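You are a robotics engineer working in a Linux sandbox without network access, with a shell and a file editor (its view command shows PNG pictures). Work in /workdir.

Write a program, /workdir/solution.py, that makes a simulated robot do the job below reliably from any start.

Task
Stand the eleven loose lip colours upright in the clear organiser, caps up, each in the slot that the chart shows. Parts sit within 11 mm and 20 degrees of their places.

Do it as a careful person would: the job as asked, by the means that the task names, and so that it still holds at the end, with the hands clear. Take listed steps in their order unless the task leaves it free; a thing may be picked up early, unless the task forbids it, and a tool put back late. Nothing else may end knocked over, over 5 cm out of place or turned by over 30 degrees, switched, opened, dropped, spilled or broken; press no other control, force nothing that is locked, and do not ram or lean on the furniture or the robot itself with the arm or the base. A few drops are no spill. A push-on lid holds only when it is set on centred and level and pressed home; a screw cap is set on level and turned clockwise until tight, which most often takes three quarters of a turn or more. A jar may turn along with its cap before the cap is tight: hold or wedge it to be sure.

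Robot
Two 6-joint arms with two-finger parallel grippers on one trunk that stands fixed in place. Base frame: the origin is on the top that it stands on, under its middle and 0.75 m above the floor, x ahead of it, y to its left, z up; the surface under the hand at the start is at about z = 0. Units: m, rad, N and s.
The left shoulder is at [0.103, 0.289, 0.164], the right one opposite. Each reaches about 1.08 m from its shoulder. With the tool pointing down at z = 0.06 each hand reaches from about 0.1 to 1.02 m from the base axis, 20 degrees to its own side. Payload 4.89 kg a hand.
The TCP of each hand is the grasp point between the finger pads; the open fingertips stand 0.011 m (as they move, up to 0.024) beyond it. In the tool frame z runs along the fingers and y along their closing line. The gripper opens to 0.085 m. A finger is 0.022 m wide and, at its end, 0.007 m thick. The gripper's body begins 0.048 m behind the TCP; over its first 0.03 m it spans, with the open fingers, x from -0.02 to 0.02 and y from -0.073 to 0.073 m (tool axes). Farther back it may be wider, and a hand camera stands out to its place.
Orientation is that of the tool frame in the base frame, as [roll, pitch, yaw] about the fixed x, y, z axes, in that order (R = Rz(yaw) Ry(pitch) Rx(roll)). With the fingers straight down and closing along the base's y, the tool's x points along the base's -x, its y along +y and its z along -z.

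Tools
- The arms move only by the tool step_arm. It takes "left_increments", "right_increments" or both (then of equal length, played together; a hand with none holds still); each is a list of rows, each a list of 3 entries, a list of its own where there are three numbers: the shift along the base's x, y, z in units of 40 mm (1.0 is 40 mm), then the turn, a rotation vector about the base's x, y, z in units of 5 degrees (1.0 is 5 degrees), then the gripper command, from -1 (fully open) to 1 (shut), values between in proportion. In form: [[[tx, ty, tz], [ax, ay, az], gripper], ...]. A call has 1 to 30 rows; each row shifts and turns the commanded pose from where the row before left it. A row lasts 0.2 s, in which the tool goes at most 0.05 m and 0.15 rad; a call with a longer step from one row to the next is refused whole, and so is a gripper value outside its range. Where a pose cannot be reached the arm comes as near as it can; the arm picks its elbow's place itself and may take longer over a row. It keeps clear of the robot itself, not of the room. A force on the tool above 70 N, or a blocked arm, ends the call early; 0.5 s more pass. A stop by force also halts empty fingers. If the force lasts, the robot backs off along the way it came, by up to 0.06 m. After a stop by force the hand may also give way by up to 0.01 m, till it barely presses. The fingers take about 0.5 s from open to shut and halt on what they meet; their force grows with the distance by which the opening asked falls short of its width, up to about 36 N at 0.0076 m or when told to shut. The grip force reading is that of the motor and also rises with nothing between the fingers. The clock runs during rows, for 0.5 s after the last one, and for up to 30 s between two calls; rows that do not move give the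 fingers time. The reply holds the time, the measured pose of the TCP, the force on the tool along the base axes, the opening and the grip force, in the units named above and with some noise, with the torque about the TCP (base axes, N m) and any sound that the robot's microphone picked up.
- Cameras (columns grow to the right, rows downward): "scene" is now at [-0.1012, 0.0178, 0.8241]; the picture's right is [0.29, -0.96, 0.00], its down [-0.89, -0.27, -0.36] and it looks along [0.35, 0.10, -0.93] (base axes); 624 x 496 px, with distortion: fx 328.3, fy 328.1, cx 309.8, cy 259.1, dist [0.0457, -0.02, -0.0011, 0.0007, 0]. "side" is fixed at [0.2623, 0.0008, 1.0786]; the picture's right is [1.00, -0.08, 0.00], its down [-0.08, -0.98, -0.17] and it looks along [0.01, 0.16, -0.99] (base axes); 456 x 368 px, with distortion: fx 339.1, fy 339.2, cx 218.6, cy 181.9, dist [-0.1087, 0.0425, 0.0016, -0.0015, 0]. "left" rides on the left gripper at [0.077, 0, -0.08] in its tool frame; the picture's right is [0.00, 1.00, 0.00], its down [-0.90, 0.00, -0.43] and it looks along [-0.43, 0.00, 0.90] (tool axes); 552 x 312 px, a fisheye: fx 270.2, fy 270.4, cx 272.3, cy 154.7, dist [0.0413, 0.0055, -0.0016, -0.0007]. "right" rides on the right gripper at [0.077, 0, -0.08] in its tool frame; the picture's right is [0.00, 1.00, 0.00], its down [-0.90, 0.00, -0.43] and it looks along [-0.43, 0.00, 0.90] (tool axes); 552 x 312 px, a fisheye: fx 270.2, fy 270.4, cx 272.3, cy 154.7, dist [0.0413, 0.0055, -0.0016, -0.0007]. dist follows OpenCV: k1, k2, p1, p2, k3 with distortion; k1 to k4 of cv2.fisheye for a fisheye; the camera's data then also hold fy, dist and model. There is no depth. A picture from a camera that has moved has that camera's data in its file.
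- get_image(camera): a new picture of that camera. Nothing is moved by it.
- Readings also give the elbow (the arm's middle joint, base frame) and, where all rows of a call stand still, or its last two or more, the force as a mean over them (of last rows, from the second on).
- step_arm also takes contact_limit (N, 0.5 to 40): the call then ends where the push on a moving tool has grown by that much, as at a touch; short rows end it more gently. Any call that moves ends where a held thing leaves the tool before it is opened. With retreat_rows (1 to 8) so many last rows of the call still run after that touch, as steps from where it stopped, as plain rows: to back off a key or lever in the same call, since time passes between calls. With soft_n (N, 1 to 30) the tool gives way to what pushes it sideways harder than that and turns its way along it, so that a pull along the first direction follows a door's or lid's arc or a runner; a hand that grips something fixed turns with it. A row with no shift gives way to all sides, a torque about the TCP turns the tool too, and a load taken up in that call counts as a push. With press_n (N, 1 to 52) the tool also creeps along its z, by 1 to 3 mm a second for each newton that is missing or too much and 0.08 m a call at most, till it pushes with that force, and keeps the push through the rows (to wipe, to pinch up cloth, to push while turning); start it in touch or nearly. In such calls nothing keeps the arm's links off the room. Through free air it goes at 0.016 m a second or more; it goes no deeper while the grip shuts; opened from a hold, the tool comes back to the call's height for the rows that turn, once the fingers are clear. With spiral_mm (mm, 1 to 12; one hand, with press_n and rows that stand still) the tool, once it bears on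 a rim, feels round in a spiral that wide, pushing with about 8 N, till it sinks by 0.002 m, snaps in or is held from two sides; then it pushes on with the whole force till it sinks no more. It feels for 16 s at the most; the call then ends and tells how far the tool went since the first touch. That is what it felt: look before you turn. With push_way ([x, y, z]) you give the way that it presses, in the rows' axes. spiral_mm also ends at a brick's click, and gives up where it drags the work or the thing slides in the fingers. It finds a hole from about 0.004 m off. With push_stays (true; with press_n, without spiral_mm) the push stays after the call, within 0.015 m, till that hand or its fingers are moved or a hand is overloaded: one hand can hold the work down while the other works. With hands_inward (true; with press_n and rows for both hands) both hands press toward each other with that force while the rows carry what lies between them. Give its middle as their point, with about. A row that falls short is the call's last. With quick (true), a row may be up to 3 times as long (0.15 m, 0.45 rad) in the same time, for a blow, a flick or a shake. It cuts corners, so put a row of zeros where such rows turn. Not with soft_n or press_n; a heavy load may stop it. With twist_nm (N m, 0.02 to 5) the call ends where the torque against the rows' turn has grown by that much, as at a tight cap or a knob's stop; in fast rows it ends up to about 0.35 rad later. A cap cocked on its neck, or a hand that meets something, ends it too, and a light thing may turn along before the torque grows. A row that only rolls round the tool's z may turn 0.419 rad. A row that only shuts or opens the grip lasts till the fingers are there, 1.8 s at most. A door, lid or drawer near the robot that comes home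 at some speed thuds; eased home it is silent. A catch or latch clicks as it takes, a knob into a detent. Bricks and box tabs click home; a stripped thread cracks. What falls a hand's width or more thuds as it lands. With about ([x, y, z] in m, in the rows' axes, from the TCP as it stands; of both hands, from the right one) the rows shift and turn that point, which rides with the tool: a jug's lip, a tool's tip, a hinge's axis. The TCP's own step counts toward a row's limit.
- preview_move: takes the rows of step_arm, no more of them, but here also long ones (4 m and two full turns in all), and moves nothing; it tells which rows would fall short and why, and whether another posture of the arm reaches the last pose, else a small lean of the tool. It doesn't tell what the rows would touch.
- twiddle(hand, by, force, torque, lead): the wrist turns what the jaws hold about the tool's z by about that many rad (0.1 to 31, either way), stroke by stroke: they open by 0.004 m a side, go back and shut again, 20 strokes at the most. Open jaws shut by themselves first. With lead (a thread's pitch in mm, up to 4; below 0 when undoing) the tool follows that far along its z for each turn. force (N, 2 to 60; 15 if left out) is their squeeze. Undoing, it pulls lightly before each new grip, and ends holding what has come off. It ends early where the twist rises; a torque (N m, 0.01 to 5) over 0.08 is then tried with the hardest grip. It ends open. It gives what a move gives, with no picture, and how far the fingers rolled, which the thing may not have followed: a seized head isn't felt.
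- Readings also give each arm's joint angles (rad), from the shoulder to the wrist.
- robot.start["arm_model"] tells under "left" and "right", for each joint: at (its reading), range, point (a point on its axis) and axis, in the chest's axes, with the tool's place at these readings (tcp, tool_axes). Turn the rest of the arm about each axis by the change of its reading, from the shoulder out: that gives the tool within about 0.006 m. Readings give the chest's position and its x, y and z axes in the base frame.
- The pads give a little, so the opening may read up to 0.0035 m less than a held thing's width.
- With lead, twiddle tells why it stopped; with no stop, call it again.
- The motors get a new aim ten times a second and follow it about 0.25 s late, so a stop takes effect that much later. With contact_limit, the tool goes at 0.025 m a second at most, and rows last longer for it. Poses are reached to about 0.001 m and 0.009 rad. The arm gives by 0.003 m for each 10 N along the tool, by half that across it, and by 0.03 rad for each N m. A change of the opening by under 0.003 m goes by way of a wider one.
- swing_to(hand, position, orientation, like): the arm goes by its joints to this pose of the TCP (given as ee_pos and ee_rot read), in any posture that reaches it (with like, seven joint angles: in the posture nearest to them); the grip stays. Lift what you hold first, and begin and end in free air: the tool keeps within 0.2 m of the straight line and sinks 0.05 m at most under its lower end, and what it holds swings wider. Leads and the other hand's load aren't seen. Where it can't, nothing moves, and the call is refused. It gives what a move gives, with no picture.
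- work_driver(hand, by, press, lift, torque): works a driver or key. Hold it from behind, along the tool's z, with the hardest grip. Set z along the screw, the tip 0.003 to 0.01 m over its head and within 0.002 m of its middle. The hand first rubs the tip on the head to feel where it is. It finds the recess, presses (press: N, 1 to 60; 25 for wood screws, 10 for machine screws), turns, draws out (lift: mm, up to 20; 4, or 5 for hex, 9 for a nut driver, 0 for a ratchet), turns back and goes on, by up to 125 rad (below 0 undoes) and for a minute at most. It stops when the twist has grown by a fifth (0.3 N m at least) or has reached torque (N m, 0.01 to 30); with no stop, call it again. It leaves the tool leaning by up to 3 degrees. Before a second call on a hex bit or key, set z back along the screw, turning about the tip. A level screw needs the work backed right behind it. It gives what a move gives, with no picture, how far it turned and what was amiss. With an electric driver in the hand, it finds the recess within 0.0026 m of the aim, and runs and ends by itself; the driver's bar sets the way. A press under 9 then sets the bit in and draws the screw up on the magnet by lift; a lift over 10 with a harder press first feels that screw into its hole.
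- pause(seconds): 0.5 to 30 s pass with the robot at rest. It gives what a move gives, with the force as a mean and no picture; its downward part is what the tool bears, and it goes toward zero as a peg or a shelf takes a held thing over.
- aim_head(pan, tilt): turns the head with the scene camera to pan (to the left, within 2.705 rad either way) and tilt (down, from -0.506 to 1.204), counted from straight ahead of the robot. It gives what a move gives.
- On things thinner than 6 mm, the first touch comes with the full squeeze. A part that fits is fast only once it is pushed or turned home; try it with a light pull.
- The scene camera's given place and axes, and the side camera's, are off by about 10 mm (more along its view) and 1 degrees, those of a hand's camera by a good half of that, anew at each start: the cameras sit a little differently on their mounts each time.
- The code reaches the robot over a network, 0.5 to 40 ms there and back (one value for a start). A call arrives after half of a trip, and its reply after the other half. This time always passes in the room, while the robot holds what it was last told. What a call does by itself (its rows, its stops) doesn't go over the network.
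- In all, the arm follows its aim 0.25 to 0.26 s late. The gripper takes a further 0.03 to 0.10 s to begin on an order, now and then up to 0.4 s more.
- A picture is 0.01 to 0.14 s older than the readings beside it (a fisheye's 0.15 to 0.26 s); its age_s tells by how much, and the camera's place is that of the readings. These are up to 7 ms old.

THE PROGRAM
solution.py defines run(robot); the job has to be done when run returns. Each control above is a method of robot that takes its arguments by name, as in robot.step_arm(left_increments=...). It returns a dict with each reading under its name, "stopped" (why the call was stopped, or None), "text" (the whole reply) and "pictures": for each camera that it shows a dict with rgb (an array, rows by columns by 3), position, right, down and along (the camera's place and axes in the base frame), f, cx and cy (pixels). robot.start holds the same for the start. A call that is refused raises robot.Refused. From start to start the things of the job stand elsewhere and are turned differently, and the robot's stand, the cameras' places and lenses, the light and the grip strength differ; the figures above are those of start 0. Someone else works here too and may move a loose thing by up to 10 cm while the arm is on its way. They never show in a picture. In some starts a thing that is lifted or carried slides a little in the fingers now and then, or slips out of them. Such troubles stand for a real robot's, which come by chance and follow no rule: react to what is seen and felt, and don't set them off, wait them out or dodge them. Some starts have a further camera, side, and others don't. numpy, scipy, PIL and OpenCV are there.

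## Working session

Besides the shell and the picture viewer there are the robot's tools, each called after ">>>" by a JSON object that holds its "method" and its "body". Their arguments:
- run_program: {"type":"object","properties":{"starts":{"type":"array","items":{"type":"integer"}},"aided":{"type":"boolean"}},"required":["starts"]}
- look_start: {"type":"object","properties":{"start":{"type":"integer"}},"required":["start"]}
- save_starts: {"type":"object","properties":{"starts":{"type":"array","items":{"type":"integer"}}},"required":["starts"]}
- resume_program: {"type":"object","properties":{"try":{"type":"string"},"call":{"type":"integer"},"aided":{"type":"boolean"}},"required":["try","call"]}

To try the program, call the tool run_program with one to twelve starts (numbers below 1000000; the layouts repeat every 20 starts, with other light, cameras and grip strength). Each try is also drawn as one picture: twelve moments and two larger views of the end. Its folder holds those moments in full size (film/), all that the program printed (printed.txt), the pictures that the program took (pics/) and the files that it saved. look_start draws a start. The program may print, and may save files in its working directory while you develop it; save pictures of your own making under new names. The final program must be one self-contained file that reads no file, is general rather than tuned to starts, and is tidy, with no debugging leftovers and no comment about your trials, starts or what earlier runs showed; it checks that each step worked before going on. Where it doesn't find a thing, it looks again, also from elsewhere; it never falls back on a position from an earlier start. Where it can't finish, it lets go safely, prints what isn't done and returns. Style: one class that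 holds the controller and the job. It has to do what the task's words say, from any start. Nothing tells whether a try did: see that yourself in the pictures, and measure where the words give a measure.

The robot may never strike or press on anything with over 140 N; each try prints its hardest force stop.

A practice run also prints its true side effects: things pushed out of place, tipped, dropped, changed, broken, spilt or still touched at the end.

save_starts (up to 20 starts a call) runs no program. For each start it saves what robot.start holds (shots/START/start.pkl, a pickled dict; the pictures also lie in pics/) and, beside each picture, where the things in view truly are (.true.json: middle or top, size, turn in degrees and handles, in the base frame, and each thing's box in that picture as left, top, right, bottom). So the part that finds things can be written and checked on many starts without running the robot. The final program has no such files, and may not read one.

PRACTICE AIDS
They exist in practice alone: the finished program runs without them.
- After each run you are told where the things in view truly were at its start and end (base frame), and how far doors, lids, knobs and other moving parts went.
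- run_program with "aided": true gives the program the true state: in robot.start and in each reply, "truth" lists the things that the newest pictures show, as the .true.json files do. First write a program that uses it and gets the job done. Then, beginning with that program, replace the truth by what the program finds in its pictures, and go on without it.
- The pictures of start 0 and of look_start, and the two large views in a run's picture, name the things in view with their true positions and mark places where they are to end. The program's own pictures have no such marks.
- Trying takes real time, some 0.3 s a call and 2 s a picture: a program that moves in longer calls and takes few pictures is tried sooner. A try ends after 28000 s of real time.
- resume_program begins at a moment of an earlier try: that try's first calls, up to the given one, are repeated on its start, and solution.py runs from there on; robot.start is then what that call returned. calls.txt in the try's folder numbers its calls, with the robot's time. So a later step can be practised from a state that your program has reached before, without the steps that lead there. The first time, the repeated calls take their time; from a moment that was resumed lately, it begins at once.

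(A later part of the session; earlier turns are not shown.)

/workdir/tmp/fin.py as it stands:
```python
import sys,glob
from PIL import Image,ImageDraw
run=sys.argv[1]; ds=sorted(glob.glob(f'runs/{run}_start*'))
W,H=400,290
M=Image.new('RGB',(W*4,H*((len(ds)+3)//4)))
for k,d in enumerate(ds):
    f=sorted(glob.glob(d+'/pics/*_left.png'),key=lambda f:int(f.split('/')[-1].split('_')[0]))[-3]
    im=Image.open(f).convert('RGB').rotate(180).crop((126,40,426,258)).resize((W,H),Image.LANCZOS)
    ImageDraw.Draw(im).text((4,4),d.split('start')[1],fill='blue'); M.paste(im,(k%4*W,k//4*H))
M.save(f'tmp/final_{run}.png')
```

```bash
cd /workdir && cp solution.py dev/final_v12.py && python tmp/fin.py 041; sed -n 420,860p solution.py
```

```text
        return kept(gaps, margin, .15) and kept(heights, self.headroom, .3)

    def route(self, goal, then=()):
        """The lowest clear way to a pose, from which the arm can go on through the poses given; or None."""
        here, balls, lane = self.pose(), self.obstacles(), self.organiser[0] - .06
        climbs = (.03, .06, 1) if abs(goal[2] - here[2]) > .06 else (1,)
        direct = []
        for lift, climb, detour in product((0, .02, .045, .08, .13, .2), climbs, range(4)):
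            height = max(here[2], goal[2]) + lift
            first, last = [shifted(end, min(height - end[2], lift + climb) * UP) for end in (here, goal)]
            middle = (first + last) / 2
            between = ([], [np.r_[first[:3], middle[3], last[4]]], [np.r_[lane, middle[1:]]],
                       [np.r_[lane, first[1:]], np.r_[lane, last[1:]]])[detour]
            direct.append([first] + between + [last, goal])
        roundabout = [[shifted(here, lift * UP), np.r_[.32, y, .24, here[3], 0], np.r_[.32, y, .24, goal[3], 0],
                       shifted(goal, lift * UP), goal] for lift, y in product((.06, .12), (0, .12))]
        for margin, paths in product((.008, .002), (direct, roundabout)):
            for path in islice((path for path in paths if self.is_clear([here] + path, balls, margin)), 2):
                objection = self.objection(path + list(then))
                if not objection:
                    return path
                if "no clear posture" in objection:
                    return None
        return None

    def travel(self, goal, then=()):
        path = self.route(goal, then)
        if path:
            self.move(path)
        return bool(path)

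    # ------------------------------------------------------------------ seeing

    def look(self, slack=1):
        """Let the arm settle and take a picture with the left hand's camera."""
        self.readings.update(self.robot.pause(seconds=.5))
        picture = self.robot.get_image(camera="left")["pictures"]["left"]
        return self.develop(picture, *self.tool(), self.readings["left_grip_width"], slack)

    def develop(self, picture, place, axes, opening, slack=1):
        logs = np.log(cv2.GaussianBlur(picture["rgb"].astype(np.float32), (0, 0), .6) + 8)
        view = SimpleNamespace(
            origin=np.array(picture["position"]), tool=(place, axes), opening=opening, grey=logs.mean(2), slack=slack,
            axes=Rotation.from_matrix(np.array([picture[k] for k in ("right", "down", "along")]).T).as_matrix(),
            focal=np.array([picture["f"], picture["fy"]]), centre=np.array([picture["cx"], picture["cy"]]),
            distortion=np.array(picture["dist"], float))
        self.mask_fingers(view)
        tone = view.raw = logs @ TONES.T
        if self.desk_tint is None:
            self.desk_tint = np.median(tone[:150, 100:-100, 1:].reshape(-1, 2), 0)
        desk = view.valid * np.exp(-(((tone[..., 1:] - self.desk_tint) / .08) ** 2).sum(2))
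        level = np.median(view.grey[desk >= min(.4, desk.max())])
        desk = desk * np.exp(-((view.grey - level - .15) / .5) ** 2)
        sums = cv2.resize(np.dstack([tone * desk[..., None], desk]).astype(np.float32), None, fx=.125, fy=.125,
                          interpolation=cv2.INTER_AREA)
        sums = cv2.GaussianBlur(sums, (0, 0), 3) + .01 * np.r_[level, self.desk_tint, 1]
        view.tone = (tone - cv2.resize(sums[..., :3] / sums[..., 3:], tone.shape[1::-1])).astype(np.float32)
        view.edges = self.edge_field(view)
        return view

    @staticmethod
    def edge_field(view):
        """For each pixel, a vector at twice the angle of the edges round it, as long as they are plain."""
        down, right = np.gradient(view.raw / np.float32([.2, .1, .1]), axis=(0, 1))
        sums = np.stack([down ** 2 - right ** 2, -2 * down * right, down ** 2 + right ** 2], 2).sum(3)
        sums = cv2.GaussianBlur(sums, (0, 0), 1.5)
        return sums[..., :2] / (sums[..., 2:] + .0025) * view.valid[..., None]

    def mask_fingers(self, view):
        view.valid = np.ones(view.grey.shape, np.float32)
        lattice = np.array(list(product((0, .5, 1), repeat=3)))
        for low, high in self.hand_boxes(view.opening)[:7]:
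            self.hide(view, view.tool[0] + (low + lattice * (high - low)) @ view.tool[1].T)
        view.valid = cv2.erode(view.valid, np.ones((5, 5)))

    def hide(self, view, points, layer="valid"):
        cv2.fillConvexPoly(getattr(view, layer), cv2.convexHull(self.project(view, points).astype(np.int32)), 0)

    def eye(self, view, mount=None):
        mount = self.mount if mount is None else mount
        return view.origin + view.axes @ mount[:3], view.axes @ Rotation.from_rotvec(mount[3:]).as_matrix()

    def project(self, view, points, mount=None):
        origin, axes = self.eye(view, mount)
        local = (points - origin) @ axes
        radius = np.hypot(local[..., 0], local[..., 1]) + 1e-12
        angle = np.arctan2(radius, local[..., 2])
        bent = angle * np.polyval(np.r_[view.distortion[::-1], 1], angle * angle)
        return local[..., :2] * (bent / radius)[..., None] * view.focal + view.centre

    def rays(self, view, pixels):
        flat = cv2.fisheye.undistortPoints(((pixels - view.centre) / view.focal)[None], np.eye(3), view.distortion)
        return unit(np.insert(flat[0], 2, 1, 1) @ self.eye(view)[1].T)

    @staticmethod
    def viewpoint(target, yaw, tilt, distance):
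        """The pose that shows a point just ahead of the fingers."""
        return np.r_[target - tool_axes(yaw, tilt) @ (CAMERA + distance * SIGHT), yaw, tilt]

    def look_at(self, target, yaw, tilt, distance, slack=1):
        """Look at a point, from farther off where there is no room; None if the arm cannot get there."""
        for further in (0, .03, .07):
            pose = self.viewpoint(target, yaw, tilt, distance + further)
            if self.room([pose], self.finger_gap(), self.obstacles(), self.held, self.headroom)[0] > .005:
                return self.look(slack) if self.travel(pose) else None
        return None

    # ------------------------------------------------------------------ the organiser and the chart

    def find_panel(self, views, drawing, lead, step, height, lean, xs, ys, yaws):
        """Find a leaning panel by its bright lines. The drawing has a layer for the level lines and one for
        the rising lines, and begins `lead` pixels below the base line. Gives a score and x, y, yaw, rise."""
        slack, sideways = int(.012 / np.sin(np.radians(lean)) / step), int((ys[1] - ys[0]) / 2 / step)
        across = (np.arange(drawing.shape[1] + 2 * sideways) - sideways - (drawing.shape[1] - 1) / 2) * step
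        along = (np.arange(drawing.shape[0] + 2 * slack) - slack - lead) * step
        best = (-np.inf, None)
        for yaw, x in product(yaws, xs):
            left = heading(yaw + 90)
            rising = heading(yaw) * np.cos(np.radians(lean)) + UP * np.sin(np.radians(lean))
            origin = np.array([x, np.mean(ys), height])
            points = origin + across[None, :, None] * left + along[:, None, None] * rising
            total = weight = 0
            for view in views:
                pixels = self.project(view, points)
                grey, valid = sample(view.grey, pixels), sample(view.valid, pixels)[..., None]
                smooth = cv2.blur(grey, (7, 1)), cv2.blur(grey, (1, 7))
                ridges = np.dstack([layer - np.maximum(np.roll(layer, 2, axis), np.roll(layer, -2, axis))
                                    for axis, layer in enumerate(smooth)])
                total, weight = total + valid * np.clip(ridges / .05, 0, 1), weight + valid
            scores = cv2.matchTemplate(total / np.maximum(weight, 1), drawing, cv2.TM_CCORR)
            i, j = np.unravel_index(scores.argmax(), scores.shape)
            if scores[i, j] > best[0]:
                found = origin + (j - sideways) * step * left + (i - slack) * step * rising
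                best = scores[i, j], np.array([found[0], found[1], yaw, found[2] - height])
        return best

    @staticmethod
    def line_drawing(level, rising, inside):
        """Lines count for a panel inside its outline, and against it where they run on outside."""
        lines = np.dstack([level, rising]) * np.where(inside, 1, -.5)[..., None]
        return (lines / lines[lines > 0].sum()).astype(np.float32)

    def find_rim(self, views, xs, ys, yaws):
        step, lean = .0015, np.degrees(np.arctan(RIM_RISE))
        column, row = np.meshgrid(np.arange(-73, 74) * step / PITCH[1],
                                  np.arange(-24, 42) * step * np.cos(np.radians(lean)) / PITCH[0])
        drawing = self.line_drawing(*[np.exp(-((k - np.round(k)) / .05) ** 2) for k in (row, column)],
                                    (np.abs(column) < 3.15) & (row > -.15))
        return self.find_panel(views, drawing, 24, step, FRONT_RIM, lean, xs, ys, yaws)

    def find_rim_near(self, view, guess, reach):
        return self.find_rim([view], guess[0] + np.arange(-reach, reach + 1e-6, .008),
                             (guess[1] - reach, guess[1] + reach), guess[2] + np.arange(-4.5, 5, 1.5))[1]

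    def rim_points(self, organiser, ahead=0):
        """Points on the walls' tops round the two free rows, each moved `ahead` along its wall."""
        spots = np.array([.25, .5, .75]) + ahead
        grid = [(i, j + k) for i, j, k in product(range(3), range(6), spots)]
        grid += [(i + k, j) for i, j, k in product(range(2), range(7), spots)]
        return self.on_rim(*np.array(grid).T, organiser)

    def rim_profiles(self, view, organiser, mount, reach):
        """The brightness across the expected walls, in quarter pixels, and how sharply it bends."""
        pixels = self.project(view, self.rim_points(organiser), mount)
        along = unit(self.project(view, self.rim_points(organiser, .01), mount) - pixels)
        normal = along[:, ::-1] * [1, -1]
        patch = (pixels[:, None, None] + np.arange(-reach - 3, reach + 3.01, .25)[:, None, None] * normal[:, None, None]
                 + np.arange(-2, 3)[:, None] * along[:, None, None])
        grey = map_coordinates(view.grey, [patch[..., 1], patch[..., 0]], order=3, mode="nearest").mean(2)
        return pixels, normal, grey, grey[:, 12:-12] - (grey[:, 4:-20] + grey[:, 20:-4]) / 2

    def rim_marks(self, view, organiser, mount, reach):
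        """Where the bright walls truly cross the picture near the expected points."""
        pixels, normal, grey, bend = self.rim_profiles(view, organiser, mount, reach)
        ridge = grey[:, 12:-12] - np.maximum(grey[:, :-24], grey[:, 24:])
        best = np.where(ridge > ridge.max(1, keepdims=True) / 2, bend, -9).argmax(1)
        found = (ridge.max(1) > .025) & (best > 0) & (best < 8 * reach) & (sample(view.valid, pixels[None])[0] > .99)
        return pixels + (best / 4 - reach)[:, None] * normal, normal, found

    def best_columns(self, views, organiser, mount):
        """The grid also fits when it is whole columns off: take the shift that has walls all over."""
        choices = [np.r_[self.on_rim(0, column, organiser)[:2], organiser[2:]] for column in range(1, 6)]
        walls = [np.mean([np.minimum(np.abs(self.rim_profiles(view, choice, mount, 1)[3]).max(1), .04)
                          for view in views]) for choice in choices]
        return max(walls) / .04, choices[np.argmax(walls)]

    def fit_rim(self, views, first):
        """Fit the organiser's pose to the walls seen; the first time also its columns and the camera's mount.
        Gives the share of the marks that agree, the pose and the mount."""
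        doubt = .032 if first else .016
        marks = [self.rim_marks(view, self.find_rim_near(view, self.organiser, doubt), self.mount, 4) for view in views]

        def errors(x):
            points = self.rim_points(np.r_[x[:3], 0])
            return np.concatenate([((self.project(view, points, x[3:]) - pixels) * normal).sum(1)[found]
                                   for view, (pixels, normal, found) in zip(views, marks)]
                                  + [(x[3:] - self.mount) / (.02 if first else 1e-6)])

        x = np.r_[self.organiser[:3], self.mount]
        for loss, reach in (("soft_l1", 4), ("soft_l1", 3), ("cauchy", 2), ("cauchy", 2), ("cauchy", 2)):
            x = least_squares(errors, x, loss=loss, f_scale=.4, x_scale=[1, 1, 500, 1, 1, 1, 5, 5, 5]).x
            if first:
                x[:3] = self.best_columns(views, np.r_[x[:3], 0], x[3:])[1][:3]
            marks = [self.rim_marks(view, np.r_[x[:3], 0], x[3:], reach) for view in views]
        agreeing = (np.abs(errors(x)[:-6]) < .8).sum() / sum(len(found) for _, _, found in marks)
        return agreeing, np.r_[x[:3], 0], x[3:]

    def follow_organiser(self, views):
        """Take note where the organiser has plainly been shifted a little, and tell whether it has."""
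        fitted = self.fit_rim(views, first=False)[1]
        shift = np.linalg.norm(self.rim_points(fitted) - self.rim_points(self.organiser), axis=1).max()
        before, after = [np.mean([self.rim_marks(view, organiser, self.mount, 1)[2] for view in views])
                         for organiser in (self.organiser, fitted)]
        if not (.003 < shift < .016 and after > 1.3 * before + .08):
            return False
        self.organiser = fitted
        for tube in self.tubes:
            if tube.placed:
                tube.foot = self.slot_floor(tube.slot)
        return True

    def spot_organiser(self, views):
        """Find the organiser roughly, and with it how far the camera is from its given place along its view."""
        found = []
        for depth in np.arange(-2, 3) * .018:
            self.mount = np.r_[0, 0, depth, 0, 0, 0]
            found.append((*self.find_rim(views, np.arange(.2, .46, .012), (-.35, .15), np.arange(-12, 13, 3)), depth))
        score, organiser, depth = max(found, key=lambda entry: entry[0])
        if score < .12:
            raise RuntimeError("the organiser was not found")
        self.organiser, self.mount[2] = organiser * [1, 1, 1, 0], depth + organiser[3]

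    def measure_organiser(self):
        """Measure the organiser's slots and the camera's mount from close by; gives the picture from above."""
        for swing in (0, 12, -12):
            above = self.look_at(self.on_rim(1.2, 3), swing, -5, .26)
            if above is None:
                continue
            self.organiser = self.find_rim_near(above, self.organiser, .04) * [1, 1, 1, 0]
            close = [self.look_at(self.on_rim(1.2, 3), yaw + swing, tilt, .21)
                     for yaw, tilt in ((-50, 28), (0, 42), (50, 28))]
            close = [above] + [view for view in close if view]
            agreeing, organiser, mount = self.fit_rim(close, first=True)
            if len(close) > 2 and agreeing > .6 and self.best_columns(close, organiser, mount)[0] > .91:
                self.organiser, self.mount = organiser, mount
                return above
        raise RuntimeError("the organiser's slots could not be measured")

    def find_chart(self, view):
        step = .002
        column, height = np.meshgrid(np.arange(-85, 86) * step / CHART_CELL, np.arange(25, 185) * step)
        inside = (np.abs(column) < 2.5) & np.any([(height > low) & (height < high) for low, high in CHART_ROWS], 0)
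        drawing = self.line_drawing(0 * column, np.exp(-((column - np.round(column)) / .04) ** 2), inside)
        x, y = self.organiser[:2]
        return self.find_panel([view], drawing, -25, step, 0, CHART_LEAN, x + np.arange(.1, .18, .005),
                               (y - .05, y + .35), np.arange(-10, 11, 2))

    def chart_slots(self, view, chart):
        """Give each tube the cell whose drawing is most like it; tells the worst misfit and the slots."""
        x, y, yaw, rise = chart
        rising = heading(yaw) * np.cos(np.radians(CHART_LEAN)) + UP * np.sin(np.radians(CHART_LEAN))
        across, heights = np.meshgrid([-.018, -.015, -.002, 0, .002, .015, .018], CHART_HEIGHTS)
        slots, drawn = list(product(range(2), range(6))), []
        for row, column in slots:
            pixels = self.project(view, [x, y, rise] + (CHART_ROWS[row][0] + heights)[..., None] * rising
                                  + ((2.5 - column) * CHART_CELL + across)[..., None] * heading(yaw + 90))
            tone = sample(view.raw, pixels)
            tone = tone[:, 2:5].mean(1) - np.median(tone[:, [0, 1, 5, 6]], 1)
            drawn.append(tone.reshape(2, -1, 3).mean(1).ravel() + 1 - sample(view.valid, pixels).min())
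        weights = np.tile([.5, 1, 1], 2)
        misfits = cdist(weights * ([DRAWINGS[tube.name] for tube in self.tubes] + [[0] * 6]), weights * drawn)
        tubes, cells = linear_sum_assignment(misfits ** 2)
        return misfits[tubes, cells].max(), [slots[cell] for cell in cells]

    def read_chart(self):
        for ahead, left, tilt in ((0, .16, 52), (0, .1, 54), (-.02, .22, 54), (-.03, .14, 46)):
            if not self.travel(np.r_[self.organiser[:2] + [ahead, left], .33, 0, tilt]):
                continue
            view = self.look()
            found = self.find_chart(view)[1]
            charts = [found + np.r_[cells * CHART_CELL * heading(found[2] + 90), 0] for cells in (0, 1, -1)]
            (misfit, slots), chart = min(((self.chart_slots(view, chart), chart) for chart in charts),
                                         key=lambda entry: entry[0][0])
            if misfit < .28:
                self.chart = chart
                for tube, slot in zip(self.tubes, slots):
                    tube.slot = slot
                return
        raise RuntimeError("the chart could not be read")

    # ------------------------------------------------------------------ finding tubes

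    def probe(self, view, tube, feet, axes):
        """For places of a tube: a function that reads the picture at points along, across and on top of it,
        how far the tube points at the camera, and the camera's distance."""
        sight = self.eye(view)[0] - feet - axes * tube.length / 2
        facing = (unit(sight) * axes).sum(1)
        toward = unit(unit(sight) - axes * facing[:, None])
        frames = np.stack([axes, np.cross(axes, toward), toward], 1)

        def read(along, across, height):
            local = np.stack(np.broadcast_arrays(along, across, height), -1)
            points = feet[:, None] + local.reshape(len(local), -1, 3) @ frames
            pixels, shape = self.project(view, points), (len(feet),) + local.shape[1:-1]
            valid = sample(view.valid, pixels) * ~self.is_behind_walls(points)
            return sample(view.tone, pixels).reshape(shape + (3,)), valid.reshape(shape)

        return read, facing, np.linalg.norm(sight, axis=1)

    def match(self, view, tube, feet, axes, gap):
        """How well a tube at each of these places explains a picture, and how much that picture counts.
        Its bands must have their tones and edges, and the steps between them must be there."""
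        read, facing, distance = self.probe(view, tube, feet, axes)
        logs = total = seen = 0
        for low, high, width, *wanted in tube.bands:
            count, inner = int(np.clip((high - low) / (4 * gap), 2, 9)), min(gap, .3 * width)
            across = np.array([-1, -1, 0, 1, 1]) * width / 2 + np.array([-1, 1, 0, -1, 1]) * inner
            tone, valid = read(low + (high - low) * (np.arange(count)[None, :, None] + .5) / count, across,
                               np.sqrt(np.maximum(width ** 2 / 4 - across ** 2, 0)))
            valid = valid[..., 1:4].min(2)
            edges = np.sqrt(contrast(tone[:, :, [0, 4]] - tone[:, :, [1, 3]]).prod(2))
            like = likeness(tone[:, :, 1:4].mean(2), np.array(wanted), view.slack)
            score = (like * (.25 + .75 * edges) * valid).sum(1)
            weight = np.minimum(3 * valid.mean(1), 1) * np.sqrt(high - low)
            logs, total = logs + weight * np.log(score / (valid.sum(1) + 1e-6) + .02), total + weight
            seen = seen + valid.mean(1) * (high - low) / (tube.bands[:, 1] - tube.bands[:, 0]).sum()
        sideways = np.sqrt(np.maximum(1 - facing ** 2, 0))
        joints = np.r_[tube.bands[:, 0], tube.bands[-1, 1]][:, None, None]
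        radii = np.r_[tube.bands[:, 2], tube.bands[-1, 2]][:, None, None] / 2
        outline = np.ones((len(feet),) + radii.shape)
        outline[facing < 0, 0] = outline[facing > 0, -1] = -1
        tone, valid = read(joints + (gap / np.maximum(sideways, .3))[:, None, None, None] * [[-1], [1]],
                           radii * [-.45, 0, .45], radii * [.85, .95, .85] * outline)
        steps = np.diff(np.pad(tube.bands[:, 3:], ((1, 1), (0, 0))), axis=0) * [.3, 1, 1]
        found = np.diff(tone.mean(3), axis=2)[:, :, 0] * [.3, 1, 1]
        there = np.maximum((found * steps).sum(2) / ((steps ** 2).sum(1) + 1e-6), 0)
        weights = np.maximum(contrast(steps / [.3, 1, 1]) ** 2, np.r_[.15, np.zeros(len(steps) - 2), .15])
        ends = np.where(valid.min((2, 3)) > .99, 1.5 * there / (there + .5), .5) @ weights / weights.sum()
        return (np.exp(logs / (total + 1e-9)) * (.5 + .5 * np.minimum(ends, 1)),
                np.clip((seen - .45) / .45, 0, 1) * np.clip((sideways - .15) / .35, 0, 1) * (.2 / distance) ** 2)

    def rate(self, views, tube, feet, axes, gap=.001):
        """How well a tube at each of these places explains the pictures, and how much they show of it."""
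        scores, weights = np.array([self.match(view, tube, feet, axes, gap) for view in views]).transpose(1, 0, 2)
        return (scores * weights).sum(0) / np.maximum(weights.sum(0), .3), weights.sum(0)

    def refine(self, views, tube, foot, axis, shifts, swings=(), steps=(.002, .001, .0005, .00025)):
        """Climb to the best match by shifting the tube, and swinging its ends, along the directions given."""
        moves = np.array(list(product((0, -1, 1), repeat=len(shifts) + len(swings))), float)
        moves = np.vstack([moves, np.outer([2, -2, 4, -4], np.eye(moves.shape[1])[0])])
        shift, swing = moves[:, :len(shifts)] @ shifts, moves[:, len(shifts):] @ np.reshape(swings, (-1, 3))
        half = tube.length / 2
        for step in steps:
            for _ in range(8):
                axes = unit(half * axis + step * swing)
                feet = foot + half * (axis - axes) + step * shift
                scores, shown = self.rate(views, tube, feet, axes, max(.001, 1.2 * step))
                foot, axis = feet[scores.argmax()], axes[scores.argmax()]
                if scores.argmax() == 0:
                    break
        return SimpleNamespace(score=scores.max(), shown=shown[scores.argmax()], foot=foot, axis=axis,
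                               middle=foot + half * axis)

    def refine_on_desk(self, views, tube, foot, axis, **options):
        if axis[2] > .5:
            return self.refine(views, tube, foot * [1, 1, 0], UP, LEVEL, **options)
        side = np.cross(UP, axis)
        return self.refine(views, tube, np.r_[foot[:2], tube.radius], axis, [axis, side], [side], **options)

    def seam_strength(self, view, tube, sighting):
        """How plainly a line crosses the tube where the seam under its cap should be."""
        read = self.probe(view, tube, sighting.foot[None], sighting.axis[None])[0]
        across = tube.radius * np.linspace(-.6, .6, 7)
        along = tube.seam + np.arange(-.004, .0041, .0005)[None, :, None]
        grey = read(along, across, np.sqrt(tube.radius ** 2 - across ** 2))[0][0, :, :, 0].mean(1)
        return np.abs(grey[3:-3] - (grey[:-6] + grey[6:]) / 2).max()

    def on_open_desk(self, points):
        """Whether points are on the part of the desk where loose tubes can be."""
        ahead, left = (points[:, :2] - self.organiser[:2]).T
        from_base = np.hypot(points[:, 0] - self.base[0], np.abs(points[:, 1]) - self.base[1])
        return ((ahead > -.38) & (ahead < .14) & (np.abs(left - .02) < .4) & (from_base > .11)
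                & ((ahead < 0) | (np.abs(left) > 3 * PITCH[1])))

    @staticmethod
    def is_on_desk(tube):
        return min(tube.foot[2], abs(tube.axis[2])) < 1e-6

    def sightings(self, views, tube):
        """The places, lying or standing, where the pictures may show a tube; the best comes first."""
        rough = [] if tube.foot is None else [(tube.foot, tube.axis)]
        low, high, _, *key = tube.bands[tube.key_band]
        for view in views:
            like = np.max([likeness(view.tone, key * np.array([1, rich, rich]), 1) for rich in (1, 1.4)], 0)
            like = cv2.GaussianBlur((like * view.valid).astype(np.float32), (0, 0), 2.5)
            turns, along = np.array(list(product(range(0, 360, 6), np.arange(low + .002, high, .005)))).T
            peaks = np.argwhere((like == cv2.dilate(like, np.ones((15, 15)))) & (like > .15))
            if not len(peaks):
                continue
            origin, rays = self.eye(view)[0], self.rays(view, peaks[np.argsort(-like[tuple(peaks.T)]), ::-1])
            rays = rays[rays[:, 2] < -.3]
            drops = -rays / rays[:, 2:]
            for drop in drops[self.on_open_desk(origin + drops * (origin[2] - .02))][:12]:
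                lying = origin + drop * (origin[2] - tube.radius) - along[:, None] * heading(turns)
                standing = (origin + drop * (origin[2] - np.arange(low, high + .004, .003)[:, None])) * [1, 1, 0]
                for feet, axes in ((lying, heading(turns)), (standing, np.tile(UP, (len(standing), 1)))):
                    best = self.rate([view], tube, feet, axes, .0025)[0].argmax()
                    rough.append((feet[best], axes[best]))
        found = []
        if rough:
            feet, axes = np.array(rough).transpose(1, 0, 2)
            scores = self.rate(views, tube, feet, axes, .0025)[0] * self.on_open_desk(feet + axes * tube.length / 2)
            while len(found) < 8 and scores.max() > .06:
                foot, axis = feet[scores.argmax()], axes[scores.argmax()]
                found.append(self.refine_on_desk(views, tube, foot, axis, steps=(.002, .001)))
                for foot, axis in ((foot, axis), (found[-1].foot, found[-1].axis)):
                    scores[(np.linalg.norm(feet - foot, axis=1) < .015) & (axes @ axis > .96)] = 0
        return sorted(found, key=lambda sighting: -sighting.score)

    def unobstructed(self, view):
        """The picture without the fingers and the organiser."""
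        view = copy(view)
        self.mask_fingers(view)
        balls = [self.organiser_balls()] + [self.balls_of(tube) for tube in self.tubes if tube.placed]
        self.hide(view, np.vstack(balls)[:, :3])
        return view

    @staticmethod
    def overlap(tube, place, other, other_place):
        """Whether two tubes would mostly fill the same space."""
        lines = [where.foot + np.linspace(which.radius, which.length - which.radius, 20)[:, None] * where.axis
                 for which, where in ((tube, place), (other, other_place))]
        apart = cdist(*lines)
        return min(np.median(apart.min(0)), np.median(apart.min(1))) < .6 * (tube.radius + other.radius)

    def follow(self, views, tube):
        """Take note where a tube on the desk has plainly shifted a little; tells whether it is still about."""
        score, shown = self.rate(views, tube, tube.foot[None], tube.axis[None])
        if shown[0] < .4 or not self.is_on_desk(tube):
            return True
        seen = self.refine_on_desk(views, tube, tube.foot, tube.axis, steps=(.002, .001))
```

View /workdir/tmp/final_041.png

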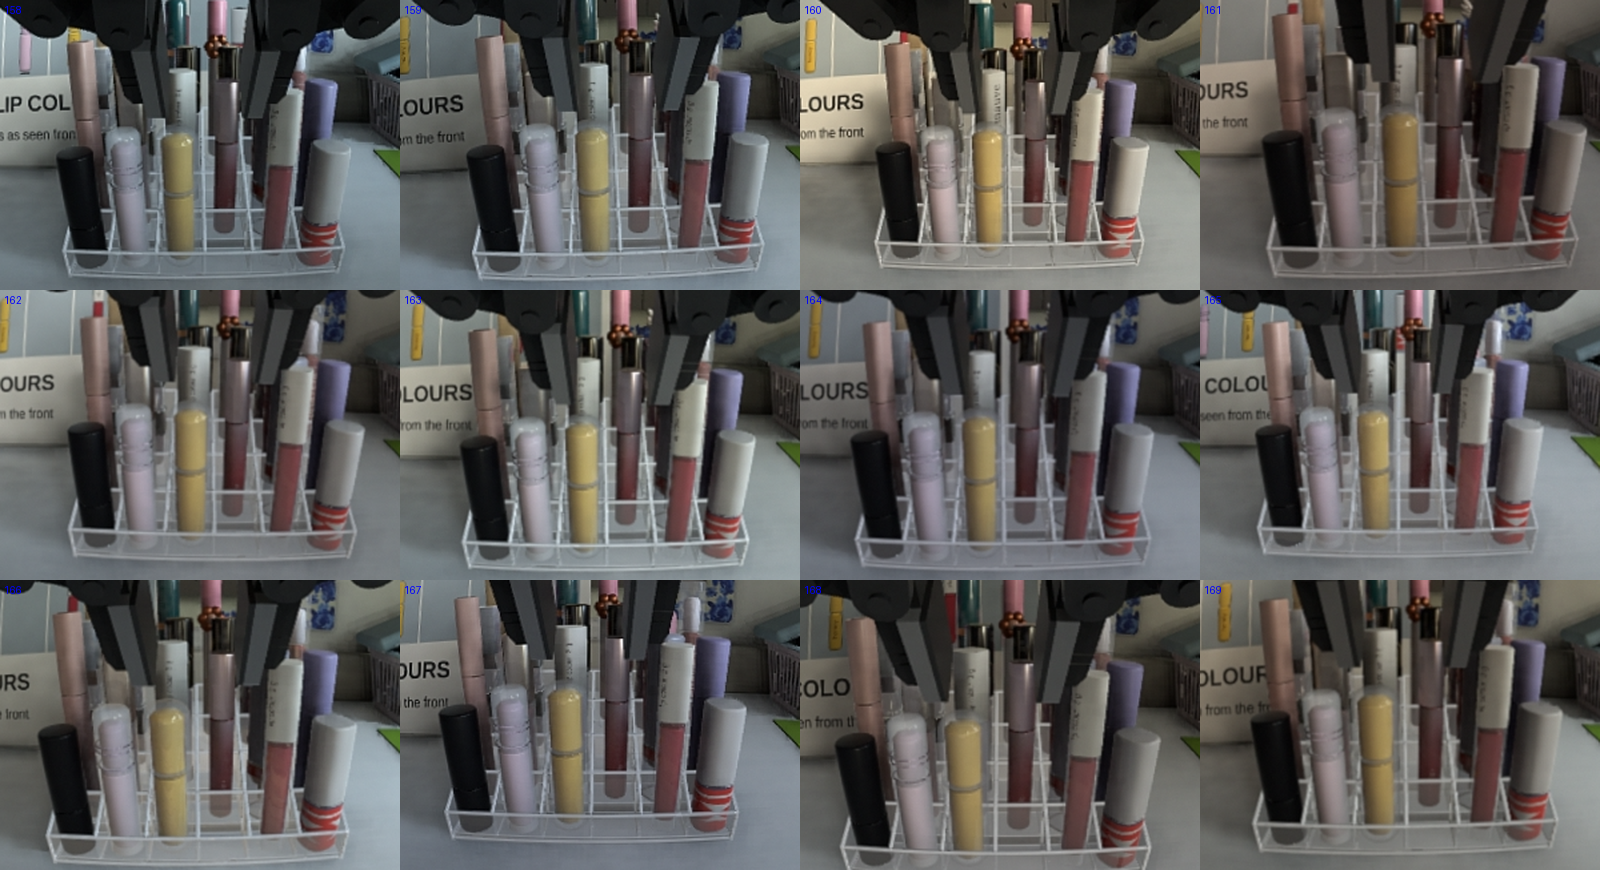

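```bash
cd /workdir && ls runs/041_start163; grep -n -i "short\|block\|stopped" runs/041_start163/calls.txt | head -20 | cut -c1-300; head -5 runs/041_start163/calls.txt | cut -c1-300; sed -n 860,1250p solution.py
```

```text
calls.txt
film
film.png
pics
printed.txt
solution.py
1 6.7 s step_arm
2 10.6 s step_arm
3 12.1 s step_arm
4 14.0 s step_arm
5 15.0 s pause
        seen = self.refine_on_desk(views, tube, tube.foot, tube.axis, steps=(.002, .001))
        if seen.score > max(.35, 1.5 * score[0]):
            tube.foot, tube.axis = seen.foot, seen.axis
        return seen.score > .25

    def identify(self, views, least, doubted=None):
        """Find the missing tubes in these pictures, one in doubt, and those that have moved a short way."""
        views = [self.unobstructed(view) for view in views]
        loose = [tube for tube in self.tubes if not tube.placed]
        sought = [tube for tube in loose if tube.foot is None or tube is doubted or not self.follow(views, tube)]
        known = [tube for tube in loose if not any(tube is other for other in sought)]
        places, best = [], {}
        for row, tube in enumerate(sought):
            was = None if tube.foot is None or tube is doubted else tube.foot + tube.length / 2 * tube.axis
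            for seen in self.sightings(views, tube):
                far_off = was is not None and np.linalg.norm(seen.middle - was) > .12
                ruled_out = any(np.linalg.norm(seen.middle - middle) < .015 for middle in tube.ruled_out)
                taken = any(self.overlap(tube, seen, other, other) for other in known)
                if taken or far_off or seen.score < least + .2 * ruled_out:
                    continue
                column = next((k for k, place in enumerate(places) if self.overlap(tube, seen, *place)), len(places))
                if column == len(places):
                    places.append((tube, seen))
                best.setdefault((row, column), seen)
        scores = np.zeros((len(sought), len(places)))
        for cell, seen in best.items():
            scores[cell] = seen.score
        if doubted:
            doubted.foot = None
        for cell in zip(*linear_sum_assignment(-scores)):
            if cell in best:
                sought[cell[0]].foot, sought[cell[0]].axis = best[cell].foot, best[cell].axis

    def missing(self):
        return [tube for tube in self.tubes if tube.foot is None and tube.failures < MOST_FAILURES]

    def confirm_faint(self, views):
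        """Take faint sightings of missing tubes only where they hold from close by."""
        faint = self.missing()
        if faint:
            self.identify(views, .15)
        for tube in faint:
            if tube.foot is not None:
                self.identify(self.close_views(tube) or views, .3, doubted=tube)

    def search(self, views=()):
        """Look over the desk and the organiser, likeliest places first, until no tube is missing."""
        views, lost = list(views), [tube.last_seen * [1, 1, 0] for tube in self.missing() if tube.last_seen is not None]
        spots = sorted((np.r_[self.organiser[:2] + spot, 0] for spot in SEARCH_SPOTS),
                       key=lambda spot: np.linalg.norm(spot - self.tool()[0]))
        if self.is_near_organiser([self.tool()[0]], .08) and self.tool()[0][2] < .17:
            self.slide(((.17 - self.tool()[0][2]) * UP, CAREFUL))
        self.headroom, review_due = HIGH_HEADROOM, bool(lost)
        try:
            for spot in lost + spots:
                if self.missing() and review_due and self.is_near_organiser([spot], .04):
                    review_due = not self.attempt(self.review)
                view = self.missing() and (self.look_at(spot, 0, -15, .27) or self.look_at(spot, 0, -35, .3))
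                if view:
                    views.append(view)
                    self.identify(views, .3)
            self.confirm_faint(views)
            if self.missing():
                self.attempt(self.review, None, .28)
            if self.missing():
                self.identify(views, .22)
            for tube in self.missing():
                tube.ruled_out = []
        finally:
            self.headroom = LOW_HEADROOM

    # ------------------------------------------------------------------ looking over the organiser

    def unhidden(self, views, tube, point):
        """The pictures without the placed tubes that stand between the camera and a point."""
        views = [copy(view) for view in views]
        for view in views:
            view.valid = view.valid.copy()
            for other in self.tubes:
                if other.placed and other is not tube:
                    own, theirs = np.linalg.norm(([point, other.foot] - view.origin)[:, :2], axis=1)
                    if theirs < own:
                        self.hide(view, self.balls_of(other)[:, :3])
        return views

    def refine_freely(self, views, tube, foot, axis):
        """The best match near a place. Its score is marked down where the pictures show little of it."""
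        side = unit(np.cross(axis, [.6, .5, .62]))
        sides = [side, np.cross(axis, side)]
        seen = self.refine(self.unhidden(views, tube, foot + axis * tube.length / 2), tube, foot, axis,
                           [axis] + sides, sides, steps=(.002, .001))
        seen.score *= seen.shown / (seen.shown + .4)
        return seen

    @staticmethod
    def lowest_point(tube, feet, axes):
        rise = axes[..., 2]
        return feet[..., 2] + np.minimum(rise * tube.length, 0) - tube.radius * np.sqrt(np.maximum(1 - rise ** 2, 0))

    def can_rest(self, tube, feet, axes, slack):
        """Whether a tube could be at these places: borne by something, and not inside anything."""
        balls = np.vstack([self.organiser_balls()] + [self.balls_of(other) for other in self.tubes
                                                      if other is not tube and other.foot is not None])
        spine = feet[:, None] + axes[:, None] * np.linspace(tube.radius, tube.length - tube.radius, 12)[:, None]
        apart, nearest = cKDTree(balls[:, :3]).query(spine)
        touching = (apart - balls[nearest, 3]).min(1) < tube.radius + slack
        low = self.lowest_point(tube, feet, axes)
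        return ((apart.min(1) > tube.radius - slack) & (low > -slack) & (touching | (low < SLOT_FLOORS[1] + slack))
                & (self.rim_grid(spine)[0].max(1) < 5))

    def colour_volume(self, views, band, grid):
        """How well the pictures, taken together, show the tone of a band at each point of a grid."""
        total, count = np.log(.1), 1
        for view in views:
            like = cv2.GaussianBlur(likeness(view.tone, band[3:], view.slack).astype(np.float32), (0, 0), 2.5)
            pixels = self.project(view, grid.reshape(len(grid), -1, 3))
            valid = sample(view.valid, pixels)
            total, count = total + valid * np.log(sample(like, pixels) + .05), count + valid
        return (total / count).reshape(grid.shape[:3])

    def places_by_colour(self, views, tube):
        """Places round the organiser, pointing any way, at which a tube's bands would have their tones."""
        step, corner = .003, np.r_[self.organiser[:2] + [-.1, -.17], 0]
        grid = corner + step * np.moveaxis(np.mgrid[:76, :114, :40], 0, -1)
        volumes = [self.colour_volume(views, band, grid) for band in tube.bands]
        key = volumes[tube.key_band]
        peaks = key == maximum_filter(key, 3)
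        peaks = grid[peaks][np.argsort(-key[peaks])[:600]]
        balls = self.obstacles(but=tube)
        peaks = peaks[(cdist(peaks, balls[:, :3]) > balls[:, 3]).all(1)][:120]
        rise = np.linspace(1, -1, 500)[:, None]
        axes = heading(137.508 * np.arange(500)) * np.sqrt(1 - rise ** 2) + rise * UP
        along = np.arange(tube.bands[tube.key_band, 0] + .003, tube.bands[tube.key_band, 1], .006)
        feet = (peaks[:, None, None] - along[:, None, None] * axes).reshape(-1, 3)
        axes = np.resize(axes, feet.shape)
        scores = -9. * (self.lowest_point(tube, feet, axes) < -.005)
        for volume, (low, high, *_) in zip(volumes, tube.bands):
            spine = feet[:, None] + axes[:, None] * np.linspace(low + .002, high - .002, 6)[:, None]
            shown = map_coordinates(volume, ((spine - corner) / step).T, order=0, cval=-2)
            scores += np.sqrt(high - low) * shown.mean(0)
        best = np.argsort(-scores)[:15000]
        best = best[self.can_rest(tube, feet[best], axes[best], .005)][:3000]
        return feet[best], axes[best]

    def sightings_round_organiser(self, views, tube):
        """The places in, on or beside the organiser where the pictures may show a tube; the best comes first."""
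        feet, axes = self.places_by_colour(views, tube)
        rough = [] if tube.foot is None else [(tube.foot, tube.axis)]
        scores = self.rate(views, tube, feet, axes, .0025)[0] if len(feet) else np.zeros(1)
        while len(rough) < 8 and scores.max() > .03:
            foot, axis = feet[scores.argmax()], axes[scores.argmax()]
            rough.append((foot, axis))
            scores[(np.linalg.norm(feet - foot, axis=1) < .015) & (axes @ axis > .94)] = 0
        filled = [other.slot for other in self.tubes if other.placed and other is not tube]
        floors = np.array([self.slot_floor(slot) for slot in product(range(2), range(6)) if slot not in filled])
        scores = self.rate(views, tube, floors, 0 * floors + UP, .0025)[0]
        rough += [(foot, UP) for foot in [self.slot_floor(tube.slot), *floors[np.argsort(-scores)[:2]]]]
        found = [self.refine_freely(views, tube, *place) for place in rough]
        return sorted((seen for seen in found if self.can_rest(tube, seen.foot[None], seen.axis[None], .004)[0]),
                      key=lambda seen: -seen.score)

    def is_slot_empty(self, views, tube):
        """The more the pictures show of a tube's slot, the better the tube has to match there."""
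        feet = tube.foot + np.array(list(product(np.arange(-4, 5) * .001, repeat=2))) @ LEVEL
        scores, shown = self.rate(self.unhidden(views, tube, tube.foot), tube, feet, 0 * feet + UP)
        return shown.mean() > .25 and scores.max() < min(.1 + .03 * shown.mean(), .23)

    def slant(self, views, tube, feet, axes):
        """How plainly edges run along a tube at each of these places, rather than upright. Upright edges do not
        count against it where it may be hidden."""
        along, across = np.array(list(product(np.linspace(.15, .97, 14), np.linspace(-1, 1, 5)))).T[..., None]
        total = 0
        for view in views:
            side = np.cross(axes, unit(feet + axes * tube.length / 2 - view.origin))
            points = feet[:, None] + along * tube.length * axes[:, None] + across * tube.radius * unit(side)[:, None]
            pixels = self.project(view, points)
            edges = sample(view.edges, pixels) @ [1, 1j]
            ways = ([self.project(view, points + .001 * way) for way in (axes[:, None], UP)] - pixels) @ [1, -1j]
            leaning, upright = np.abs(edges) * np.exp(-(np.angle(edges * ways ** 2, deg=True) / 12) ** 2)
            gain = (leaning - upright) * np.where(leaning > upright, 1, sample(view.valid, pixels))
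            total = total + gain.mean(1) * np.linalg.norm(side, axis=1)
        return total / len(views)

    def best_lean(self, views, tube):
        """The way of leaning in its slot that agrees best with the edges in the pictures."""
        pivot = self.slot_floor(tube.slot) + .012 * UP
        views = self.unhidden(views, tube, pivot)
        slopes = np.arange(.2, .25 + (SLOT_WIDTH - 2 * tube.radius) / .022, .1)
        axes = np.vstack([unit(UP + slope * heading(np.arange(0, 360, 12))) for slope in slopes])
        scores = self.slant(views, tube, pivot - .012 * axes, axes)
        swings, shifts = np.reshape(list(product((0, -1, 1), repeat=4)), (-1, 2, 2)).swapaxes(0, 1) @ LEVEL
        for step in (.06, .04, .03):
            axes = unit(axes[scores.argmax()] + step * swings)
            feet = pivot - .012 * axes + .003 * shifts
            scores = self.slant(views, tube, feet, axes)
        return SimpleNamespace(score=scores.max(), foot=feet[scores.argmax()], axis=axes[scores.argmax()])

    def check_leans(self, views, tubes):
        """Of these tubes, those that plainly lean in their slots no longer count as placed. The edges of
        a leaning tube are kept from speaking for its neighbours."""
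        leans = [(tube, self.best_lean(views, tube)) for tube in tubes]
        while leans := [(tube, seen) for tube, seen in leans if seen.score > PLAIN_SLANT]:
            (tube, seen), *others = sorted(leans, key=lambda lean: -lean[1].score)
            if seen.axis[2] < UPRIGHT:
                seen = self.refine(self.unhidden(views, tube, seen.foot), tube, seen.foot, seen.axis, LEVEL, LEVEL,
                                   steps=(.0005,))
                tube.foot, tube.axis, tube.placed, tube.last_seen = seen.foot, seen.axis, False, seen.middle
            for view in views:
                self.hide(view, self.tube_balls(seen.foot, seen.axis, tube.radius + .004, tube.length)[:, :3], "edges")
            leans = [(other, self.best_lean(views, other)) for other, _ in others]

    def settle(self, views, tube, seen):
        """Take a sighting as a tube's place, resting on the desk or a slot's floor if it is close to that.
        Its upper end is taken for the cap."""
        cap_up = seen.axis[2] > 0
        foot, axis = (seen.foot, seen.axis) if cap_up else (seen.foot + tube.length * seen.axis, -seen.axis)
        row, column = np.floor(self.rim_grid(foot + .012 * axis)).astype(int)
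        inside = 0 <= row < 2 and 0 <= column < 6
        over_floor = self.lowest_point(tube, foot, axis) - (SLOT_FLOORS[row] if inside else 0)
        if over_floor < .005:
            foot = foot - over_floor * UP
            if not inside and not .1 < axis[2] < .98:
                place = (foot, axis) if axis[2] > .5 else (seen.foot, unit(seen.axis * [1, 1, 0]))
                seen = self.refine_on_desk(self.unhidden(views, tube, seen.middle), tube, *place)
                foot, axis = seen.foot, seen.axis
        tube.placed = bool(cap_up and (row, column) == tube.slot and over_floor < .008 and axis[2] > UPRIGHT)
        tube.foot, tube.axis = (self.slot_floor(tube.slot), UP) if tube.placed else (foot, axis)
        tube.last_seen = None if tube.placed else seen.middle

    def review(self, doubted=None, least=.36):
        """Look the organiser over from all sides: whether it has shifted, whether its tubes still stand, and
        where in it or round it the missing ones, the stranded ones and one in doubt are."""
        views = [self.look_at(self.on_rim(1.2, 3), *angle, CLUTTER_SLACK) for angle in REVIEW_ANGLES]
        views = [view for view in views if view]
        if len(views) < 3:
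            raise RuntimeError("the organiser cannot be looked over")
        self.follow_organiser(views)
        seated = [tube.name for tube in self.tubes
                  if tube.foot is not None and np.linalg.norm(tube.foot - self.slot_floor(tube.slot)) < .013]
        for tube in self.tubes:
            if tube.placed and self.is_slot_empty(views, tube):
                tube.foot, tube.placed, tube.last_seen = None, False, tube.foot
        for tube in self.tubes:
            if tube.foot is None or tube is doubted or not (tube.placed or self.is_on_desk(tube)):
                needed = least if tube.foot is None else min(.22 + .05 * tube.failures, least)
                found = [seen for seen in self.sightings_round_organiser(views, tube) if seen.score > needed]
                if found:
                    self.settle(views, tube, max(found, key=lambda seen: seen.score * (1 + .15 * seen.axis[2])))
                else:
                    tube.foot = None
        self.check_leans(views, [tube for tube in self.tubes if tube.placed or tube.name in seated])

    def close_views(self, tube):
        """One picture from above for a lying tube; two from different sides for a standing one."""
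        middle, views, sides = tube.foot + tube.axis * tube.length / 2, [], []
        if tube.axis[2] > .5:
            angles = [(yaw, tilt) for tilt in (45, 15) for yaw in (-40, 40, 0, 80, -80, 115, -125)]
        else:
            angles = [tuple(grip.pose[3:]) for grip in self.cap_grips(tube)[:1] + self.body_grips(tube)[:6]]
            angles += [(0, -20), (-60, -40), (0, -45), (-120, 0)]
        for yaw, tilt in dict.fromkeys(angles):
            view = self.look_at(middle, yaw, tilt, .19) if all(abs(yaw - side) > 35 for side in sides) else None
            if view:
                views, sides = views + [view], sides + [yaw]
                if len(views) > (tube.axis[2] > .5):
                    break
        return views

    def inspect(self, tube):
        """Measure a tube from close by, following it if it has moved. Tells whether it is sure which end is
        the cap, as it is not for one that has fallen in or by the organiser."""
        beside = self.is_near_organiser(self.balls_of(tube)[:, :3], .08 if tube.axis[2] > .5 else .02)
        if beside and tube.last_seen is not None:
            self.review(tube)
            if tube.foot is None:
                raise RuntimeError(f"the {tube.name} is not where it was")
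            return False
        for _ in range(3):
            middle, standing = tube.foot + tube.axis * tube.length / 2, tube.axis[2] > .5
            views = self.close_views(tube)
            if not views:
                raise RuntimeError(f"the {tube.name} cannot be seen from close by")
            self.identify(views, .3, doubted=tube)
            if tube.foot is None:
                tube.ruled_out.append(middle)
                tube.last_seen = middle
                raise RuntimeError(f"the {tube.name} is not where it was")
            seen = self.refine_on_desk(views, tube, tube.foot, tube.axis)
            if seen.axis[2] < .5:
                turned = self.refine_on_desk(views, tube, seen.foot + tube.length * seen.axis, -seen.axis)
                if turned.score > .7 * seen.score:
                    seen = max(seen, turned, key=lambda place: self.seam_strength(views[0], tube, place))
            tube.foot, tube.axis = seen.foot, seen.axis
            if np.linalg.norm(seen.middle - middle) < .025 and (seen.axis[2] > .5) == standing:
                return True
        raise RuntimeError(f"the {tube.name} does not keep still")

    # ------------------------------------------------------------------ gripping

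    @staticmethod
    def cap_hold(tube):
        """A tube in the tool frame, at 45 degrees, with the pads' corners on its cap and just past its axis."""
        axis, forward = unit(np.array([-1., 0, -1])), unit(np.array([-1., 0, 1]))
        foot = PAD_CORNER - max(.005, tube.radius - .0035) * forward - tube.hold_height * axis
        return SimpleNamespace(tube=tube, foot=foot, axis=axis)

    def body_hold(self, tube, share, tilt, way):
        """A lying tube in the tool frame, held at a share of its length with the fingertips just off the desk,
        or just past its axis where it lies on something else."""
        ahead, _, up = tool_axes(0, tilt)
        depth = tube.radius - .0014 if self.is_on_desk(tube) else .0045
        foot = [PAD_HALF * np.sign(tilt), 0, PAD_TIP] + depth * up - share * tube.length * way * ahead
        return SimpleNamespace(tube=tube, foot=foot, axis=way * ahead)

    @staticmethod
    def pose_for(hold, foot, axis, yaw):
        """The pose at this yaw in which a held tube lies along the axis given."""
        tilt = np.degrees(np.arctan2(-hold.axis[0], -hold.axis[2]) - np.arctan2(axis @ heading(yaw), axis[2]))
        tilt, length = (tilt + 180) % 360 - 180, hold.tube.length
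        return np.r_[foot + length * axis - tool_axes(yaw, tilt) @ (hold.foot + length * hold.axis), yaw, tilt]

    def lying_pose(self, hold, foot, axis):
        yaw = bearing(-np.sign(hold.axis[0]) * axis)
        return max((self.pose_for(hold, foot, axis, yaw + turn) for turn in (0, -360)),
                   key=lambda pose: self.reach(pose[None])[0])

    def best_grips(self, tube, poses, costs):
        """The grips for which the hand has room, the roomiest and cheapest first. The fingers open so far
        that they halve the gap to the next thing."""
        balls = self.obstacles(but=tube)
        retreats = -.035 * tool_axes(poses[:, 3], poses[:, 4])[:, :, 2]
        if abs(tube.axis[2]) < .5:
            retreats[:] = .026 * UP
        room = np.min([self.room(poses + share * np.pad(retreats, ((0, 0), (0, 2))), 2 * tube.radius, balls)
                       for share in (0, .5, 1)], 0)
        order = np.argsort(costs + 3 * np.exp((.005 - room.clip(0)) / .0025))
        return [SimpleNamespace(pose=poses[k], retreat=retreats[k],
                                opening=2 * tube.radius + np.clip(room[k], GRIP_PLAY / 2, GRIP_PLAY))
                for k in order if room[k] > (.0035 if self.is_on_desk(tube) else .0015)]

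    @staticmethod
    def points_left(axis):
        """Whether a lying tube points so that the arm can stand it up by its cap."""
        return 30 < bearing(axis) < 125

    def cap_grips(self, tube):
        hold = self.cap_hold(tube)
        if tube.axis[2] > .5:
            yaws = np.arange(-195, 120, 15) + bearing(tube.axis) % 15
            yaws = yaws[np.abs(heading(yaws + 90) @ tube.axis) < .08]
            poses = np.array([self.pose_for(hold, tube.foot, tube.axis, yaw) for yaw in yaws])
            return self.best_grips(tube, poses, np.abs(yaws + 20) / 100 + np.exp(-self.reach(poses).clip(0) / .02))
        if not self.points_left(tube.axis):
            return []
        return self.best_grips(tube, self.lying_pose(hold, tube.foot, tube.axis)[None], 0)

    def body_grips(self, tube):
        styles = list(product((.5, .35, .65, .2, .8, .08, .92, -.02, 1.02), (0, -20, 20, -40, 40, -54), (-1, 1)))
        poses = np.array([self.lying_pose(self.body_hold(tube, *style), tube.foot, tube.axis) for style in styles])
        costs = [3 * abs(share - .5) + (tilt / 45) ** 2 for share, tilt, _ in styles]
        return self.best_grips(tube, poses,
                               costs + np.abs(poses[:, 3] + 40) / 200 + np.exp(-self.reach(poses).clip(0) / .01))

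    def any_grips(self, tube):
        """The grips that will do to take a tube from where it is and lay it down."""
        caps = self.cap_grips(tube)[:4] if tube.axis[2] > .5 else []
        return caps if tube.placed else caps + self.body_grips(tube)

    def take(self, tube, grips):
        """Take a tube with the first of these grips that the arm can get to; tells whether there was one."""
        for grip in grips[:8]:
            if self.travel(shifted(grip.pose, grip.retreat), then=[grip.pose]):
                break
        else:
            return False
        self.set_opening(grip.opening)
        target = grip.pose[:3]
        if not self.feel(target + .25 * grip.retreat, .005):
            self.feel(target, .003)
        if np.linalg.norm(target - self.tool()[0]) < .003:
            self.set_opening(0)
            if self.has(tube):
                place, axes = self.tool()
                self.held = SimpleNamespace(tube=tube, foot=(tube.foot - place) @ axes * [1, 0, 1],
                                            axis=unit(tube.axis @ axes * [1, 0, 1]))
                tube.placed, tube.last_seen = False, None
                if not self.is_on_desk(tube):
                    self.slide((.04 * UP, .004))
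                return True
            self.set_opening(grip.opening)
        self.slide((grip.retreat, CAREFUL))
```

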